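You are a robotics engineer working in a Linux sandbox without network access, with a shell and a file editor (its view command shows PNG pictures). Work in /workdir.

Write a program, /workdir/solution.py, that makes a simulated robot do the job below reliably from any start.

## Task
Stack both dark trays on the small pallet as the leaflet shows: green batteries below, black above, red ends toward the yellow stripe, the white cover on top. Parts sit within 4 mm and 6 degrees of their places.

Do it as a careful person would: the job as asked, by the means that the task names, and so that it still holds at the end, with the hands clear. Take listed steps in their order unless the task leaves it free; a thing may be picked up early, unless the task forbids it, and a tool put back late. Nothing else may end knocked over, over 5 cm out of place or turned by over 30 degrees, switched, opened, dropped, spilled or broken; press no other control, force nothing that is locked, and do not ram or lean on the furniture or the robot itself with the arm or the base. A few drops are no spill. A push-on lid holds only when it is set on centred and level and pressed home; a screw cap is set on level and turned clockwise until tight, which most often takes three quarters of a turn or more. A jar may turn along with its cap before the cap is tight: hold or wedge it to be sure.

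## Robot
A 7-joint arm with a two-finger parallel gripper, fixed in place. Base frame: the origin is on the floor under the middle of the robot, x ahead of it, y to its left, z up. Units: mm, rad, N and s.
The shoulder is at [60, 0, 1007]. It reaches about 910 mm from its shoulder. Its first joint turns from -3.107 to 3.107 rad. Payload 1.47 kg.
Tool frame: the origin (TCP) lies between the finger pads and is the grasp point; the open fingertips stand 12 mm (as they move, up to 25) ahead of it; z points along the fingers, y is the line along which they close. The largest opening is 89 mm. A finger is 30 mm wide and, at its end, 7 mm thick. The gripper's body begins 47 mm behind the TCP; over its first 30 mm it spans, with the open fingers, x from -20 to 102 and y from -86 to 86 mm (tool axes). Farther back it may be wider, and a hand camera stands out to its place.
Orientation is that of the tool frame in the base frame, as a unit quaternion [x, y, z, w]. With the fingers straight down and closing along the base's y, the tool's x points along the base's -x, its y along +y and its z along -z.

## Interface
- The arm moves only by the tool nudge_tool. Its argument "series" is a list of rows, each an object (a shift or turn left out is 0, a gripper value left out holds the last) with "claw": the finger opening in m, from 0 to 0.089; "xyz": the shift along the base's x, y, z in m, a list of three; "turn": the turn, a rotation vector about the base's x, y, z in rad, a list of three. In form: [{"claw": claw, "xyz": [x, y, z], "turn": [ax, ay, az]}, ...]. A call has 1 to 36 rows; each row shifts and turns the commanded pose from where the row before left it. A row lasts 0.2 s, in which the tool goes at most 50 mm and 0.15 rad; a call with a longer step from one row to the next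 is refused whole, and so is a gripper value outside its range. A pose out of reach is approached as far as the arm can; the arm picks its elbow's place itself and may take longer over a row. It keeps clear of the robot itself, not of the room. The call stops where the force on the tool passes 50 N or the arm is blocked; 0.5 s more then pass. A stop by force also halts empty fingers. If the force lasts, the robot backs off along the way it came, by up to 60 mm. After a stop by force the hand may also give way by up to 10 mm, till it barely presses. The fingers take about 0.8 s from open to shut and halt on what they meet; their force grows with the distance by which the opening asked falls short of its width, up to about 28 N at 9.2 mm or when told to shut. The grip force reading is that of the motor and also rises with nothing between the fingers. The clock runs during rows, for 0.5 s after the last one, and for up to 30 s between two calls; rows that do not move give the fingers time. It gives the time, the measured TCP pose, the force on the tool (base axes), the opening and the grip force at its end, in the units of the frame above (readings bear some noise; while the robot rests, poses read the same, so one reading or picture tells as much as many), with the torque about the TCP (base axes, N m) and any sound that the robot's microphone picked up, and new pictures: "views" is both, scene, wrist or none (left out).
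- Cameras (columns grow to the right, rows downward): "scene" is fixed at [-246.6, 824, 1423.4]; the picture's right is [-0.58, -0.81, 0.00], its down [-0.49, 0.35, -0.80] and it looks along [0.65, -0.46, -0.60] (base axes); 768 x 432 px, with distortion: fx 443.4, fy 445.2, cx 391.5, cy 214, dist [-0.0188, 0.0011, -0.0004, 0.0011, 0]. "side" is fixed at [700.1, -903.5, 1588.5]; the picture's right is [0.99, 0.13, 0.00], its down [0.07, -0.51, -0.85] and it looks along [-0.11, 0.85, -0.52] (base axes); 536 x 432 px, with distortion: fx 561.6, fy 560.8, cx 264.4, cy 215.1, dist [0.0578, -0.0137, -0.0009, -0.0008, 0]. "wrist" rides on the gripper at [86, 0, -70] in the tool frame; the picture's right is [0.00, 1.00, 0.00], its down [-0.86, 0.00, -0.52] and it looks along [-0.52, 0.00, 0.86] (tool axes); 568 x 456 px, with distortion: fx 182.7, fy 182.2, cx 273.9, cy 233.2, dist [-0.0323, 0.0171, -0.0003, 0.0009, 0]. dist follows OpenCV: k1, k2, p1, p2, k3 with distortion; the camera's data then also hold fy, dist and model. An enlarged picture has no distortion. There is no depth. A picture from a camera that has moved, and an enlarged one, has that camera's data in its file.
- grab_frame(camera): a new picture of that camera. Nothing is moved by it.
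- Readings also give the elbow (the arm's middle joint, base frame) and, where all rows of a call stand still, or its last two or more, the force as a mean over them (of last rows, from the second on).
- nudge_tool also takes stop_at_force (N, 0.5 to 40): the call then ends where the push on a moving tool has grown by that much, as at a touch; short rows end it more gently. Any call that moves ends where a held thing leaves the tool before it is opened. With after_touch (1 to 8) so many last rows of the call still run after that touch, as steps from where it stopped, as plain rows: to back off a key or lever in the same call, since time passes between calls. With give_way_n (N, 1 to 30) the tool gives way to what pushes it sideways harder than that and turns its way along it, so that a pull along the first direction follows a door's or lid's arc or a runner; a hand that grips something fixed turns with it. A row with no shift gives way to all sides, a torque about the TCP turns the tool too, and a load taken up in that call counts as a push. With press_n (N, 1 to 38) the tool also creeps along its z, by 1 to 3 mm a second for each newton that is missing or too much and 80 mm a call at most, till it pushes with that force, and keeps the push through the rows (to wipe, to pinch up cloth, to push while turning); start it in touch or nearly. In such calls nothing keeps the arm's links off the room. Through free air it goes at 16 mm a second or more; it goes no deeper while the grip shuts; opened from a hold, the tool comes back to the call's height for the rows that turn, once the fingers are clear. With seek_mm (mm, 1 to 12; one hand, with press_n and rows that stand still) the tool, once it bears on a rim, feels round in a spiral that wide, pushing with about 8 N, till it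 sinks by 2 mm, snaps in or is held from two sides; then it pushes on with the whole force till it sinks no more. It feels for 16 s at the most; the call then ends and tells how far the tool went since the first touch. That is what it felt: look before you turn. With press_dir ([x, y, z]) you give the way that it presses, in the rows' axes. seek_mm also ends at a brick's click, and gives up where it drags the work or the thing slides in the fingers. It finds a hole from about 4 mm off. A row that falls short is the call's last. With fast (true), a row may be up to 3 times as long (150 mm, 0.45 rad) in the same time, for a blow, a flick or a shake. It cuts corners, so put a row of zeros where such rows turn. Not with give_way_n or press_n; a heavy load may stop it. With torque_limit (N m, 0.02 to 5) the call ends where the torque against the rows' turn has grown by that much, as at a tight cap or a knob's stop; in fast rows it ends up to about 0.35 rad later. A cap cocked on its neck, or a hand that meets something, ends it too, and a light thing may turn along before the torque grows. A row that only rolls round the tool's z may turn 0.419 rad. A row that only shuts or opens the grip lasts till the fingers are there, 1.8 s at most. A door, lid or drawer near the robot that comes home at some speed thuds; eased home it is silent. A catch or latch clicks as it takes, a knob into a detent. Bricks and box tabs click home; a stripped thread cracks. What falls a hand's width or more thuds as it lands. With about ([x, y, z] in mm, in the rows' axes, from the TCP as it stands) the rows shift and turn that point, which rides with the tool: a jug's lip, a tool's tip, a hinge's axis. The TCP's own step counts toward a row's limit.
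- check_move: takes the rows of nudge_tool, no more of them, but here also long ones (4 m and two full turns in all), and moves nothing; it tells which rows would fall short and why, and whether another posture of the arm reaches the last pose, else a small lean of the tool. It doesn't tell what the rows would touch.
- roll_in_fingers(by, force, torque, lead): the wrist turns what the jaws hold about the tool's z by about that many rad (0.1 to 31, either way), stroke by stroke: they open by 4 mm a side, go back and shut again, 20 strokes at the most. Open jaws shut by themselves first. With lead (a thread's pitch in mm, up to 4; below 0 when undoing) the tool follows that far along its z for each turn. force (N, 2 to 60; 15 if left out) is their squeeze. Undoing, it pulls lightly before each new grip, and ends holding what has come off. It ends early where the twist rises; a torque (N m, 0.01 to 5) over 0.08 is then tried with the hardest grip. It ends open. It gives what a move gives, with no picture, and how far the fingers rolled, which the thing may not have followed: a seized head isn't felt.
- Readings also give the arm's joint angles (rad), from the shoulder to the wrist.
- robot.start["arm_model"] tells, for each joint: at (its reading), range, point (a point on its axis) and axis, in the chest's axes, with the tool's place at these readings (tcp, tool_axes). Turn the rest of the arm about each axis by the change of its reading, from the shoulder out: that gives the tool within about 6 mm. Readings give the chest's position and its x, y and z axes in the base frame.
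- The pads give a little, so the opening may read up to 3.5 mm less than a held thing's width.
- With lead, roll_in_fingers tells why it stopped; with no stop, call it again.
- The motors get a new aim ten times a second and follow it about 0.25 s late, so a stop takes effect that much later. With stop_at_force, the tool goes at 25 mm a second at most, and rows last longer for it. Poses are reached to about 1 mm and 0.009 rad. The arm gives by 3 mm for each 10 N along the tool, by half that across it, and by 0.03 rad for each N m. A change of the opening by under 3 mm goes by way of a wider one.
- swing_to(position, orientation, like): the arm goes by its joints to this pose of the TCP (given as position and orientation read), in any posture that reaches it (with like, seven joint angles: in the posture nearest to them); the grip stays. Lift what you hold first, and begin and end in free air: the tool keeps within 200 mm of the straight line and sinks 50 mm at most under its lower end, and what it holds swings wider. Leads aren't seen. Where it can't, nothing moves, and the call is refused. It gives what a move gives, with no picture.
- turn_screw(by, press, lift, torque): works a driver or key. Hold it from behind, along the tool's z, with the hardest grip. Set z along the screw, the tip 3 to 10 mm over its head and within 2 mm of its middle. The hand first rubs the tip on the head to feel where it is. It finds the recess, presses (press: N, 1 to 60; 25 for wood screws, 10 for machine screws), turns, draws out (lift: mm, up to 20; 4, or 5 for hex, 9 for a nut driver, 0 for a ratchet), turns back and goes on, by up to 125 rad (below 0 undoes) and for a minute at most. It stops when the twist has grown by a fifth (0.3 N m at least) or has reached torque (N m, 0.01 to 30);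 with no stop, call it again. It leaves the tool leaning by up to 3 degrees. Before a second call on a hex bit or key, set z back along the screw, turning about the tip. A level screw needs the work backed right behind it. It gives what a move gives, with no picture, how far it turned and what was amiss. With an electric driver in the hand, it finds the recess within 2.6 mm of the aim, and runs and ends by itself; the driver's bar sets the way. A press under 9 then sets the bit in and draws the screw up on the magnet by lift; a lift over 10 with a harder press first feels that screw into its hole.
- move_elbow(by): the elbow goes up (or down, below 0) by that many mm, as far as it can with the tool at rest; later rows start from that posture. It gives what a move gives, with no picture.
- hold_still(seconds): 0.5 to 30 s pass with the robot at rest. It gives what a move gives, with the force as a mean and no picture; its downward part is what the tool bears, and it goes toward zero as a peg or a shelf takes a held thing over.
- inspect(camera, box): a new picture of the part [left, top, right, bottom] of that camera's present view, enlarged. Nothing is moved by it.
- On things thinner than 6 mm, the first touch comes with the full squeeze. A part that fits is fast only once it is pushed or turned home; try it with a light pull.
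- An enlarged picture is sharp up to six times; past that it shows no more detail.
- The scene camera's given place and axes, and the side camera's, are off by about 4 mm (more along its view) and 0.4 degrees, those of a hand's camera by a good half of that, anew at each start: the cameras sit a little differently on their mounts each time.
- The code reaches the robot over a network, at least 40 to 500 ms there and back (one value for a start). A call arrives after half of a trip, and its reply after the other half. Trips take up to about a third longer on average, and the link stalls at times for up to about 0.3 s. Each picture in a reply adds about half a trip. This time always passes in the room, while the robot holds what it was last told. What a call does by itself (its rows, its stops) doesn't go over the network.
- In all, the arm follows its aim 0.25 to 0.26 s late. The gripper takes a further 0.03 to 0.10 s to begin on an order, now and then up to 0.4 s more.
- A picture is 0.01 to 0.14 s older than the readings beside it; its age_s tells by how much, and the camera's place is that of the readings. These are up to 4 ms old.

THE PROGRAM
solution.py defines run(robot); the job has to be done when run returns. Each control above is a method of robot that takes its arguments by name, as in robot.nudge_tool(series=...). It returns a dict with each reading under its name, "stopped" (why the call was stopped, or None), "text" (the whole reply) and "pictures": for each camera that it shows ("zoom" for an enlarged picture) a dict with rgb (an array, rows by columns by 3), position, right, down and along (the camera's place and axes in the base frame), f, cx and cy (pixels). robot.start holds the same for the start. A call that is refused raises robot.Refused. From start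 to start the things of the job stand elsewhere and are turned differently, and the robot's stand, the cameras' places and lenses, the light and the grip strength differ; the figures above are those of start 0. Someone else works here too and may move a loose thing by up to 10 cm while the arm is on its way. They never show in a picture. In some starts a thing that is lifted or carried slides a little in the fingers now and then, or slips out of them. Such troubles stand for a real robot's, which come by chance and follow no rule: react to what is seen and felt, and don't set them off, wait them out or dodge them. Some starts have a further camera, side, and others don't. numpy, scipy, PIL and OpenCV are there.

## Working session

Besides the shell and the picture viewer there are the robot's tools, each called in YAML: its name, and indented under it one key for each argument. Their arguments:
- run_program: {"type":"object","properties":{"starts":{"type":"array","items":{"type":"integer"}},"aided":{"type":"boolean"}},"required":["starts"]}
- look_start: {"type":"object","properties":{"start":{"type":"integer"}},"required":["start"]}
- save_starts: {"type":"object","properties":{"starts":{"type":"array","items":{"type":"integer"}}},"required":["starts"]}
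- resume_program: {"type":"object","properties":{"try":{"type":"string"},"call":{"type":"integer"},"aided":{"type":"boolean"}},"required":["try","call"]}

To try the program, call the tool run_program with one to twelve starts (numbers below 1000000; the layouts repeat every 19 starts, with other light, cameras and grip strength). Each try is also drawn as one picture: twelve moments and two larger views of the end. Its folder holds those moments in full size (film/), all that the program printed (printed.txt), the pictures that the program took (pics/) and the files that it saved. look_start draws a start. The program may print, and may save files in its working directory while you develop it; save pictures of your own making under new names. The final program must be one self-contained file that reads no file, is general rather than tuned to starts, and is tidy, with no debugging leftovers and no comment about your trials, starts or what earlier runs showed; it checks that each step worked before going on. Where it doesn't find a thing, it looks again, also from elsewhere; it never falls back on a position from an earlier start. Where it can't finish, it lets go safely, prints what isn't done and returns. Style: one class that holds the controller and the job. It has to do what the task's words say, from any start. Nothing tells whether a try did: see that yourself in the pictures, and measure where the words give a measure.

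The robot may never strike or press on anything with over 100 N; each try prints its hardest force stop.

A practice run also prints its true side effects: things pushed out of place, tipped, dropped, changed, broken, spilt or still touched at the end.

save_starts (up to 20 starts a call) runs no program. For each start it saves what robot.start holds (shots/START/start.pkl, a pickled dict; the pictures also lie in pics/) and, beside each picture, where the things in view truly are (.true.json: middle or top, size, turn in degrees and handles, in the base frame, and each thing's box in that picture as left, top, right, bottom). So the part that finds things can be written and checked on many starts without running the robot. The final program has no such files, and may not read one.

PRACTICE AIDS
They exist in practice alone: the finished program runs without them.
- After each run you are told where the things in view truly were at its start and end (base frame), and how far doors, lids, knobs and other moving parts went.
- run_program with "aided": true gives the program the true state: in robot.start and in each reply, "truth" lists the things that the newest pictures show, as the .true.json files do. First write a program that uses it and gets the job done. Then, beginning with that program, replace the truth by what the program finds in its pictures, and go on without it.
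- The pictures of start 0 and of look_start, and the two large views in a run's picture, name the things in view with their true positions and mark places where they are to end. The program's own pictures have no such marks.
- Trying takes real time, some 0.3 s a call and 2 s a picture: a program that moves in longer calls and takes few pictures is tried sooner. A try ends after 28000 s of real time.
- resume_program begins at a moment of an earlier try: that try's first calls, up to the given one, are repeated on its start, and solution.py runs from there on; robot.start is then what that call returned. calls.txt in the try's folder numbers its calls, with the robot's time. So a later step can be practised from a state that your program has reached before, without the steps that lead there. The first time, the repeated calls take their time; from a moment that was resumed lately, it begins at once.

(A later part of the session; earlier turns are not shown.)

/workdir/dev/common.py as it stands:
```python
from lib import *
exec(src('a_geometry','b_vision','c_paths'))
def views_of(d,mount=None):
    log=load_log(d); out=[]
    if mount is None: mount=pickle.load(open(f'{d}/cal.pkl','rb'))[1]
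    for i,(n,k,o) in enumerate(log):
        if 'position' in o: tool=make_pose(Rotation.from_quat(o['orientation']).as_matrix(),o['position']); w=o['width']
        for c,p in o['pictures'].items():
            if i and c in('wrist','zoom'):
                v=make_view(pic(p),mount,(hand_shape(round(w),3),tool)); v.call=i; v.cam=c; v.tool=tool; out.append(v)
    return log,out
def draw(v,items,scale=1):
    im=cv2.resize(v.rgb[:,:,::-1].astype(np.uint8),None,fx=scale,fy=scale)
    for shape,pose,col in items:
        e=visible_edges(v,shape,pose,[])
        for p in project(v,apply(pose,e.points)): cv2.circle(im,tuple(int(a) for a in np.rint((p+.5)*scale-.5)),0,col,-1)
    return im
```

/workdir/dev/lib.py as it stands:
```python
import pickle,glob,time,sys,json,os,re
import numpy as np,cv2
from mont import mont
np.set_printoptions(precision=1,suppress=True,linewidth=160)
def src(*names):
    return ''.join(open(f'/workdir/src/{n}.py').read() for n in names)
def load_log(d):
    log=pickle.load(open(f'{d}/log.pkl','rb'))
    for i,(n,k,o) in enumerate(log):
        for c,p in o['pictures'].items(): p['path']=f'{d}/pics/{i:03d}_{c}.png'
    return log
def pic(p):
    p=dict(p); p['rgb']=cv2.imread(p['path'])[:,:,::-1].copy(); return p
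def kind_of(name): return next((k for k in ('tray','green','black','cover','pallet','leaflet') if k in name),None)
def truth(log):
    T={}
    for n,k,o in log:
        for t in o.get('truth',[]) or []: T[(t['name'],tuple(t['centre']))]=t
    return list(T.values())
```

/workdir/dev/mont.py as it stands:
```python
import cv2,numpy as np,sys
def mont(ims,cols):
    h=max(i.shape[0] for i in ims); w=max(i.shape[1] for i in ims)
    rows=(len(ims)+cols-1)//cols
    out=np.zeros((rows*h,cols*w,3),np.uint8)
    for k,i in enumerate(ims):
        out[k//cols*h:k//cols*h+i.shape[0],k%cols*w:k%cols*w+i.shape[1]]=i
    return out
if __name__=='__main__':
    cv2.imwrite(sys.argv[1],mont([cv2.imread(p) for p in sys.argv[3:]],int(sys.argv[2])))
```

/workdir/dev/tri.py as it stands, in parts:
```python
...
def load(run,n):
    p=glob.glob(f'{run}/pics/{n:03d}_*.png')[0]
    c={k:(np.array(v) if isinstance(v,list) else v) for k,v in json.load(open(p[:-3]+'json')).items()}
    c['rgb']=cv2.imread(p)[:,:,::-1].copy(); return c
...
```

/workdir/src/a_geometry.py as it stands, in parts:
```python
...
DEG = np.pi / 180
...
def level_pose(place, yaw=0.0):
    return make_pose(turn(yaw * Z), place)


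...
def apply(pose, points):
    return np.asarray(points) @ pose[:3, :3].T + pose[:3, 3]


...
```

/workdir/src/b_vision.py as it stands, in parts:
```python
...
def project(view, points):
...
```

```bash
cd /workdir/dev; python3 - <<'E'
s=open('lib.py').read()
s=s.replace("""    for i,(n,k,o) in enumerate(log):
        for c,p in o['pictures'].items(): p['path']=f'{d}/pics/{i:03d}_{c}.png'
""","""    files={c:sorted(glob.glob(f'{d}/pics/*_{c}.png'),key=lambda f:int(os.path.basename(f).split('_')[0])) for c in('zoom','wrist','scene','side')}
    for i,(n,k,o) in enumerate(log):
        for c,p in o['pictures'].items(): p['path']=files[c].pop(0)
""")
open('lib.py','w').write(s)
E
python3 t_det.py green,black & python3 t_det.py tray,cover > /tmp/o2; wait; cat /tmp/o2;  python3 t_det.py leaflet
```

```text
start20  | green 5.4s 0.94/0.80 0.89/0.68 0.91/0.78 0.95/0.82 F[(0.68, 0.85, 17, 434), (0.68, 0.34, 19, 25), (0.65, 0.71, 17, 344)] | black 5.6s 0.94/0.74 0.94/0.73 0.97/0.83 0.87/0.69 F[(0.65, 0.63, 23, 584), (0.64, 0.65, 21, 343), (0.61, 0.79, 23, 409)]
start21  | green 5.9s 0.98/0.78 1.00/0.73 1.00/0.94 0.92/0.80 F[(0.62, 0.68, 17, 543), (0.6, 0.62, 17, 408), (0.6, 0.53, 19, 360)] | black 5.9s 0.89/0.74 0.90/0.66 0.92/0.71 0.88/0.66 F[(0.7, 0.81, 23, 514), (0.7, 0.68, 21, 403), (0.68, 0.73, 21, 361)]
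start22  | green 5.1s 0.92/0.59 0.98/0.87 0.97/0.62 0.91/0.69 F[(0.74, 0.44, 19, 17), (0.72, 0.43, 19, 15), (0.66, 0.77, 17, 442)] | black 5.8s 0.85/0.74 0.96/0.76 0.85/0.70 0.92/0.76 F[(0.72, 0.35, 15, 31), (0.68, 0.66, 23, 617), (0.67, 0.46, 23, 536)]
start23  | green 4.5s 0.89/0.56 0.95/0.69 0.97/0.75 0.90/0.78 F[(0.65, 0.74, 17, 360), (0.62, 0.73, 17, 422), (0.62, 0.69, 17, 533)] | black 5.0s 0.95/0.72 0.92/0.79 0.92/0.70 0.83/0.71 F[(0.67, 0.7, 23, 488), (0.65, 0.64, 21, 487), (0.65, 0.55, 21, 377)]
start25  | green 6.3s 0.93/0.73 0.92/0.74 0.93/0.71 0.84/0.75 F[(0.66, 0.43, 19, 37), (0.64, 0.8, 17, 658), (0.64, 0.73, 19, 474)] | black 5.9s 0.94/0.70 0.90/0.85 0.94/0.77 0.94/0.84 F[(0.63, 0.72, 23, 361), (0.63, 0.68, 23, 519), (0.62, 0.72, 23, 464)]
start27  | green 5.5s 0.89/0.91 0.96/0.70 0.88/0.65 1.00/0.90 F[(0.68, 0.86, 17, 414), (0.65, 0.73, 17, 491), (0.64, 0.73, 17, 585)] | black 5.5s 0.93/0.69 0.98/0.87 0.90/0.68 0.87/0.87 F[(0.7, 0.76, 23, 646), (0.66, 0.66, 21, 505), (0.61, 0.81, 19, 505)]
start28  | green 5.7s 0.99/0.71 0.95/0.71 0.99/0.76 0.98/0.76 F[(0.7, 0.46, 23, 9), (0.65, 0.7, 17, 526), (0.63, 0.67, 17, 438)] | black 6.1s 0.91/0.66 0.85/0.68 0.93/0.70 0.87/0.72 F[(0.69, 0.71, 23, 551), (0.69, 0.68, 23, 479), (0.69, 0.57, 21, 351)]
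start30  | green 5.1s 0.91/0.70 0.94/0.71 0.96/0.75 0.89/0.74 F[(0.64, 0.66, 17, 424), (0.63, 0.76, 17, 517), (0.55, 0.65, 15, 621)] | black 5.6s 0.94/0.70 0.82/0.61 0.82/0.76 0.85/0.70 F[(0.66, 0.72, 23, 579), (0.64, 0.65, 21, 423), (0.61, 0.71, 23, 695)]
start31  | green 6.0s 0.93/0.74 0.96/0.76 0.94/0.71 0.98/0.73 F[(0.66, 0.88, 17, 501), (0.64, 0.97, 19, 320), (0.64, 0.71, 15, 421)] | black 5.7s 0.94/0.95 0.89/0.89 0.94/0.75 0.89/0.78 F[(0.68, 0.69, 23, 634), (0.66, 0.77, 23, 481), (0.64, 0.75, 21, 481)]
start34  | green 5.3s 0.95/0.73 0.92/0.77 0.94/0.85 0.99/0.74 F[(0.66, 0.82, 17, 528), (0.66, 0.66, 19, 396), (0.65, 0.84, 15, 600)] | black 5.5s 0.91/0.87 0.96/0.69 0.86/0.75 0.95/0.85 F[(0.69, 0.71, 23, 595), (0.65, 0.67, 21, 418), (0.64, 0.66, 23, 553)]
start35  | green 6.4s 0.93/0.51 0.89/0.69 0.95/0.71 1.00/0.61 F[(0.67, 0.84, 17, 439), (0.63, 0.69, 17, 517), (0.62, 0.76, 19, 327)] | black 5.9s 0.92/0.79 0.89/0.62 0.97/0.80 0.85/0.71 F[(0.7, 0.5, 23, 531), (0.65, 0.65, 23, 623), (0.63, 0.49, 23, 398)]
start36  | green 6.6s 0.98/0.70 0.92/0.69 0.91/0.74 1.00/0.65 F[(0.65, 0.75, 15, 657), (0.61, 0.67, 17, 427), (0.57, 0.63, 19, 427)] | black 6.4s 0.90/0.69 0.80/0.76 0.85/0.65 0.77/0.80 F[(0.72, 0.21, 15, 49), (0.7, 0.6, 23, 635), (0.68, 0.66, 23, 512)]
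start0  | green 6.1s 0.95/0.78 0.95/0.73 1.00/0.90 1.00/0.69 F[(0.68, 0.85, 17, 414), (0.68, 0.83, 17, 580), (0.66, 0.84, 17, 438)] | black 6.8s 0.98/0.82 0.91/0.58 0.95/0.82 0.96/0.82 F[(0.7, 0.74, 23, 539), (0.7, 0.6, 21, 417), (0.65, 0.73, 21, 413)]
start20  | tray 21.8s 0.91/0.68 0.94/0.55 F[(0.73, 0.09, 23, 405), (0.67, 0.09, 23, 434), (0.66, 0.08, 21, 413)] | cover 2.8s 0.48/0.72 F[(0.42, 0.27, 21, 53), (0.41, 0.28, 19, 64), (0.41, 0.27, 19, 38)]
start21  | tray 20.1s 0.88/0.67 0.90/0.59 F[(0.7, 0.23, 23, 615), (0.65, 0.14, 19, 662), (0.64, 0.11, 23, 334)] | cover 3.6s 0.84/0.87 F[(0.49, 0.51, 19, 45), (0.47, 0.45, 19, 51), (0.45, 0.32, 19, 64)]
start22  | tray 20.4s 0.95/0.57 0.92/0.61 F[(0.72, 0.06, 21, 600), (0.65, 0.16, 23, 604), (0.65, 0.16, 17, 650)] | cover 1.9s 0.44/0.97 F[(0.37, 0.52, 19, 42), (0.36, 0.38, 19, 41), (0.35, 0.53, 19, 58)]
start23  | tray 21.2s 0.88/0.40 0.91/0.65 F[(0.69, 0.1, 23, 477), (0.65, 0.18, 19, 537), (0.63, 0.11, 23, 552)] | cover 3.5s 0.70/0.99 F[(0.41, 0.58, 19, 48), (0.4, 0.52, 19, 58), (0.36, 0.4, 19, 64)]
start25  | tray 20.6s 0.94/0.43 0.78/0.49 F[(0.63, 0.11, 23, 410), (0.62, 0.25, 15, 68), (0.62, 0.09, 21, 408)] | cover 4.4s 0.82/0.73 F[(0.53, 0.22, 21, 81), (0.51, 0.4, 21, 60), (0.49, 0.45, 21, 63)]
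start27  | tray 20.9s 0.90/0.66 0.93/0.64 F[(0.7, 0.15, 23, 527), (0.7, 0.13, 23, 475), (0.65, 0.24, 23, 468)] | cover 0.9s 0.43/0.73 F[(0.36, 0.32, 19, 21), (0.3, 0.3, 21, 66)]
start28  | tray 18.3s 0.90/0.62 0.92/0.65 F[(0.65, 0.29, 19, 576), (0.63, 0.12, 23, 528), (0.62, 0.07, 21, 548)] | cover 5.5s 0.91/0.97 F[(0.6, 0.44, 21, 42), (0.52, 0.57, 19, 46), (0.49, 0.52, 19, 42)]
start30  | tray 14.8s 0.89/0.47 0.90/0.49 F[(0.69, 0.22, 23, 530), (0.65, 0.24, 23, 492), (0.65, 0.11, 19, 556)] | cover 2.0s 0.51/0.74 F[(0.4, 0.35, 19, 66), (0.37, 0.13, 19, 17), (0.36, 0.45, 17, 53)]
start31  | tray 18.2s 0.90/0.61 0.91/0.60 F[(0.73, 0.07, 21, 464), (0.68, 0.12, 23, 461), (0.67, 0.09, 19, 480)] | cover 3.0s 0.41/0.50 F[(0.48, 0.27, 21, 44), (0.48, 0.16, 21, 9), (0.46, 0.38, 19, 26)]
start34  | tray 16.5s 0.91/0.70 0.90/0.61 F[(0.65, 0.13, 23, 565), (0.63, 0.18, 23, 400), (0.59, 0.14, 23, 481)] | cover 1.9s 0.00/0.00 F[(0.52, 0.45, 21, 20), (0.44, 0.43, 21, 31), (0.41, 0.25, 21, 38)]
start35  | tray 15.4s 0.90/0.57 0.90/0.49 F[(0.91, 0.66, 19, 12), (0.71, 0.1, 21, 523), (0.7, 0.15, 23, 521)] | cover 1.8s 0.48/0.73 F[(0.4, 0.1, 21, 30), (0.39, 0.37, 19, 52), (0.38, 0.54, 21, 43)]
start36  | tray 14.5s 0.93/0.52 0.91/0.50 F[(0.71, 0.12, 23, 618), (0.69, 0.12, 15, 419), (0.67, 0.17, 21, 533)] | cover 5.0s 0.93/0.76 F[(0.66, 0.3, 15, 71), (0.56, 0.26, 15, 392), (0.55, 0.41, 15, 63)]
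start0  | tray 15.1s 0.92/0.65 0.92/0.62 F[(0.69, 0.14, 23, 558), (0.65, 0.2, 19, 597), (0.65, 0.12, 23, 591)] | cover 2.9s 0.76/1.00 F[(0.44, 0.56, 19, 46), (0.42, 0.37, 19, 63), (0.41, 0.49, 19, 69)]
start20  | leaflet 1.5s 0.00/0.00 F[(0.32, 0.0, 19, 510)]
start21  | leaflet 1.5s 0.00/0.00 F[(0.3, 0.12, 19, 612)]
start22  | leaflet 1.1s 0.00/0.00 F[]
start23  | leaflet 1.2s 0.00/0.00 F[]
start25  | leaflet 2.2s 0.00/0.00 F[(0.34, 0.16, 19, 435), (0.33, 0.0, 19, 431)]
start27  | leaflet 0.9s 0.00/0.00 F[]
start28  | leaflet 7.4s 0.00/0.00 F[(0.45, 0.12, 23, 669), (0.44, 0.0, 23, 876), (0.4, 0.07, 19, 466)]
start30  | leaflet 1.3s 0.00/0.00 F[]
start31  | leaflet 1.6s 0.00/0.00 F[]
start34  | leaflet 1.3s 0.00/0.00 F[]
start35  | leaflet 1.2s 0.00/0.00 F[]
start36  | leaflet 5.0s 0.00/0.00 F[(0.54, 0.32, 15, 626), (0.47, 0.14, 15, 632), (0.4, 0.08, 15, 603)]
start0  | leaflet 1.7s 0.00/0.00 F[]
```

```bash
cd /workdir/dev; cat > t_col.py <<'E'
from common import *
D=sorted(glob.glob('runs/008_*'))
ims=[];maps=[]
for d in D:
    log,V=views_of(d); v=[v for v in V if v.cam=='wrist'][2]
    ims.append(v.rgb[:330,:,::-1].astype(np.uint8))
    rgb=cv2.GaussianBlur(v.rgb,(0,0),1.)+4; r,g,b=rgb.transpose(2,0,1); tint=np.log(g*g/(r*b))/2
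    maps.append(cv2.applyColorMap(np.clip((tint[:330]+.1)/.3*255,0,255).astype(np.uint8),cv2.COLORMAP_JET))
    T=truth(log); c=[t for t in T if 'cover' in t['name']][0]; P=level_pose([*c['centre'][:2],740],c['yaw']*DEG)
    pal=pickle.load(open(f'{d}/cal.pkl','rb'))[0]
    def st(pts):
        px=project(v,pts).astype(int).clip(0,v.size-1); a=rgb[px[:,1],px[:,0]]; t=tint[px[:,1],px[:,0]]
        return f'{np.median(a,0).astype(int)} tint {np.percentile(t,10):.3f} {np.median(t):.3f} {np.percentile(t,90):.3f} rb {np.median(np.log(a[:,0]/a[:,2])):.2f}'
    cv=apply(P,[(x,y,12) for x in np.linspace(-100,100,12) for y in(-50,-30,30,50)])
    bn=apply(pal,[(x,y,0) for x in np.linspace(-150,150,12) for y in(105,115,125)])
    fl=apply(pal,[(x,y,0) for x in np.linspace(-200,-100,12) for y in(-330,-350)])
    print(d[9:],'cover',st(cv),'| bench',st(bn),'| floor',st(fl))
cv2.imwrite('v/m.png',mont(ims,3)); cv2.imwrite('v/m2.png',mont(maps,3))
E
python3 t_col.py
```

```text
start20 cover [241 220 202] tint -0.006 -0.003 0.000 rb 0.18 | bench [182 174 153] tint 0.041 0.046 0.049 rb 0.16 | floor [35 31 27] tint 0.008 0.018 0.033 rb 0.27
start21 cover [209 196 182] tint 0.001 0.005 0.008 rb 0.14 | bench [152 153 135] tint 0.053 0.062 0.154 rb 0.11 | floor [182 166 146] tint 0.016 0.019 0.021 rb 0.22
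start22 cover [226 218 208] tint -0.000 0.003 0.005 rb 0.08 | bench [176 180 165] tint 0.052 0.055 0.059 rb 0.06 | floor [201 188 170] tint 0.012 0.016 0.018 rb 0.17
start23 cover [226 215 204] tint 0.002 0.005 0.008 rb 0.10 | bench [164 169 152] tint 0.053 0.061 0.133 rb 0.08 | floor [175 163 144] tint 0.012 0.019 0.024 rb 0.19
start25 cover [217 207 202] tint -0.012 -0.009 -0.006 rb 0.07 | bench [160 163 152] tint 0.040 0.044 0.049 rb 0.05 | floor [212 199 184] tint -0.002 0.003 0.007 rb 0.14
start27 cover [218 220 216] tint 0.012 0.016 0.018 rb 0.01 | bench [165 175 164] tint 0.060 0.065 0.068 rb -0.00 | floor [192 187 174] tint 0.022 0.026 0.041 rb 0.10
start28 cover [196 181 172] tint -0.015 -0.012 -0.008 rb 0.13 | bench [144 142 128] tint 0.039 0.044 0.048 rb 0.11 | floor [180 162 147] tint -0.002 0.001 0.007 rb 0.21
start30 cover [200 187 172] tint 0.002 0.005 0.010 rb 0.15 | bench [150 149 131] tint 0.057 0.061 0.065 rb 0.13 | floor [187 170 149] tint 0.014 0.019 0.029 rb 0.23
start31 cover [210 195 182] tint -0.002 0.002 0.005 rb 0.15 | bench [160 158 141] tint 0.052 0.055 0.062 rb 0.13 | floor [210 192 170] tint 0.009 0.017 0.021 rb 0.21
start34 cover [230 209 188] tint 0.005 0.009 0.012 rb 0.20 | bench [176 170 146] tint 0.057 0.061 0.065 rb 0.18 | floor [211 188 160] tint 0.020 0.023 0.026 rb 0.28
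start35 cover [217 205 194] tint -0.005 0.001 0.004 rb 0.11 | bench [169 168 153] tint 0.047 0.051 0.054 rb 0.09 | floor [216 200 180] tint 0.010 0.013 0.014 rb 0.19
start36 cover [227 205 190] tint -0.014 -0.012 -0.009 rb 0.17 | bench [166 161 143] tint 0.037 0.043 0.052 rb 0.15 | floor [81 71 61] tint 0.003 0.007 0.021 rb 0.25
```

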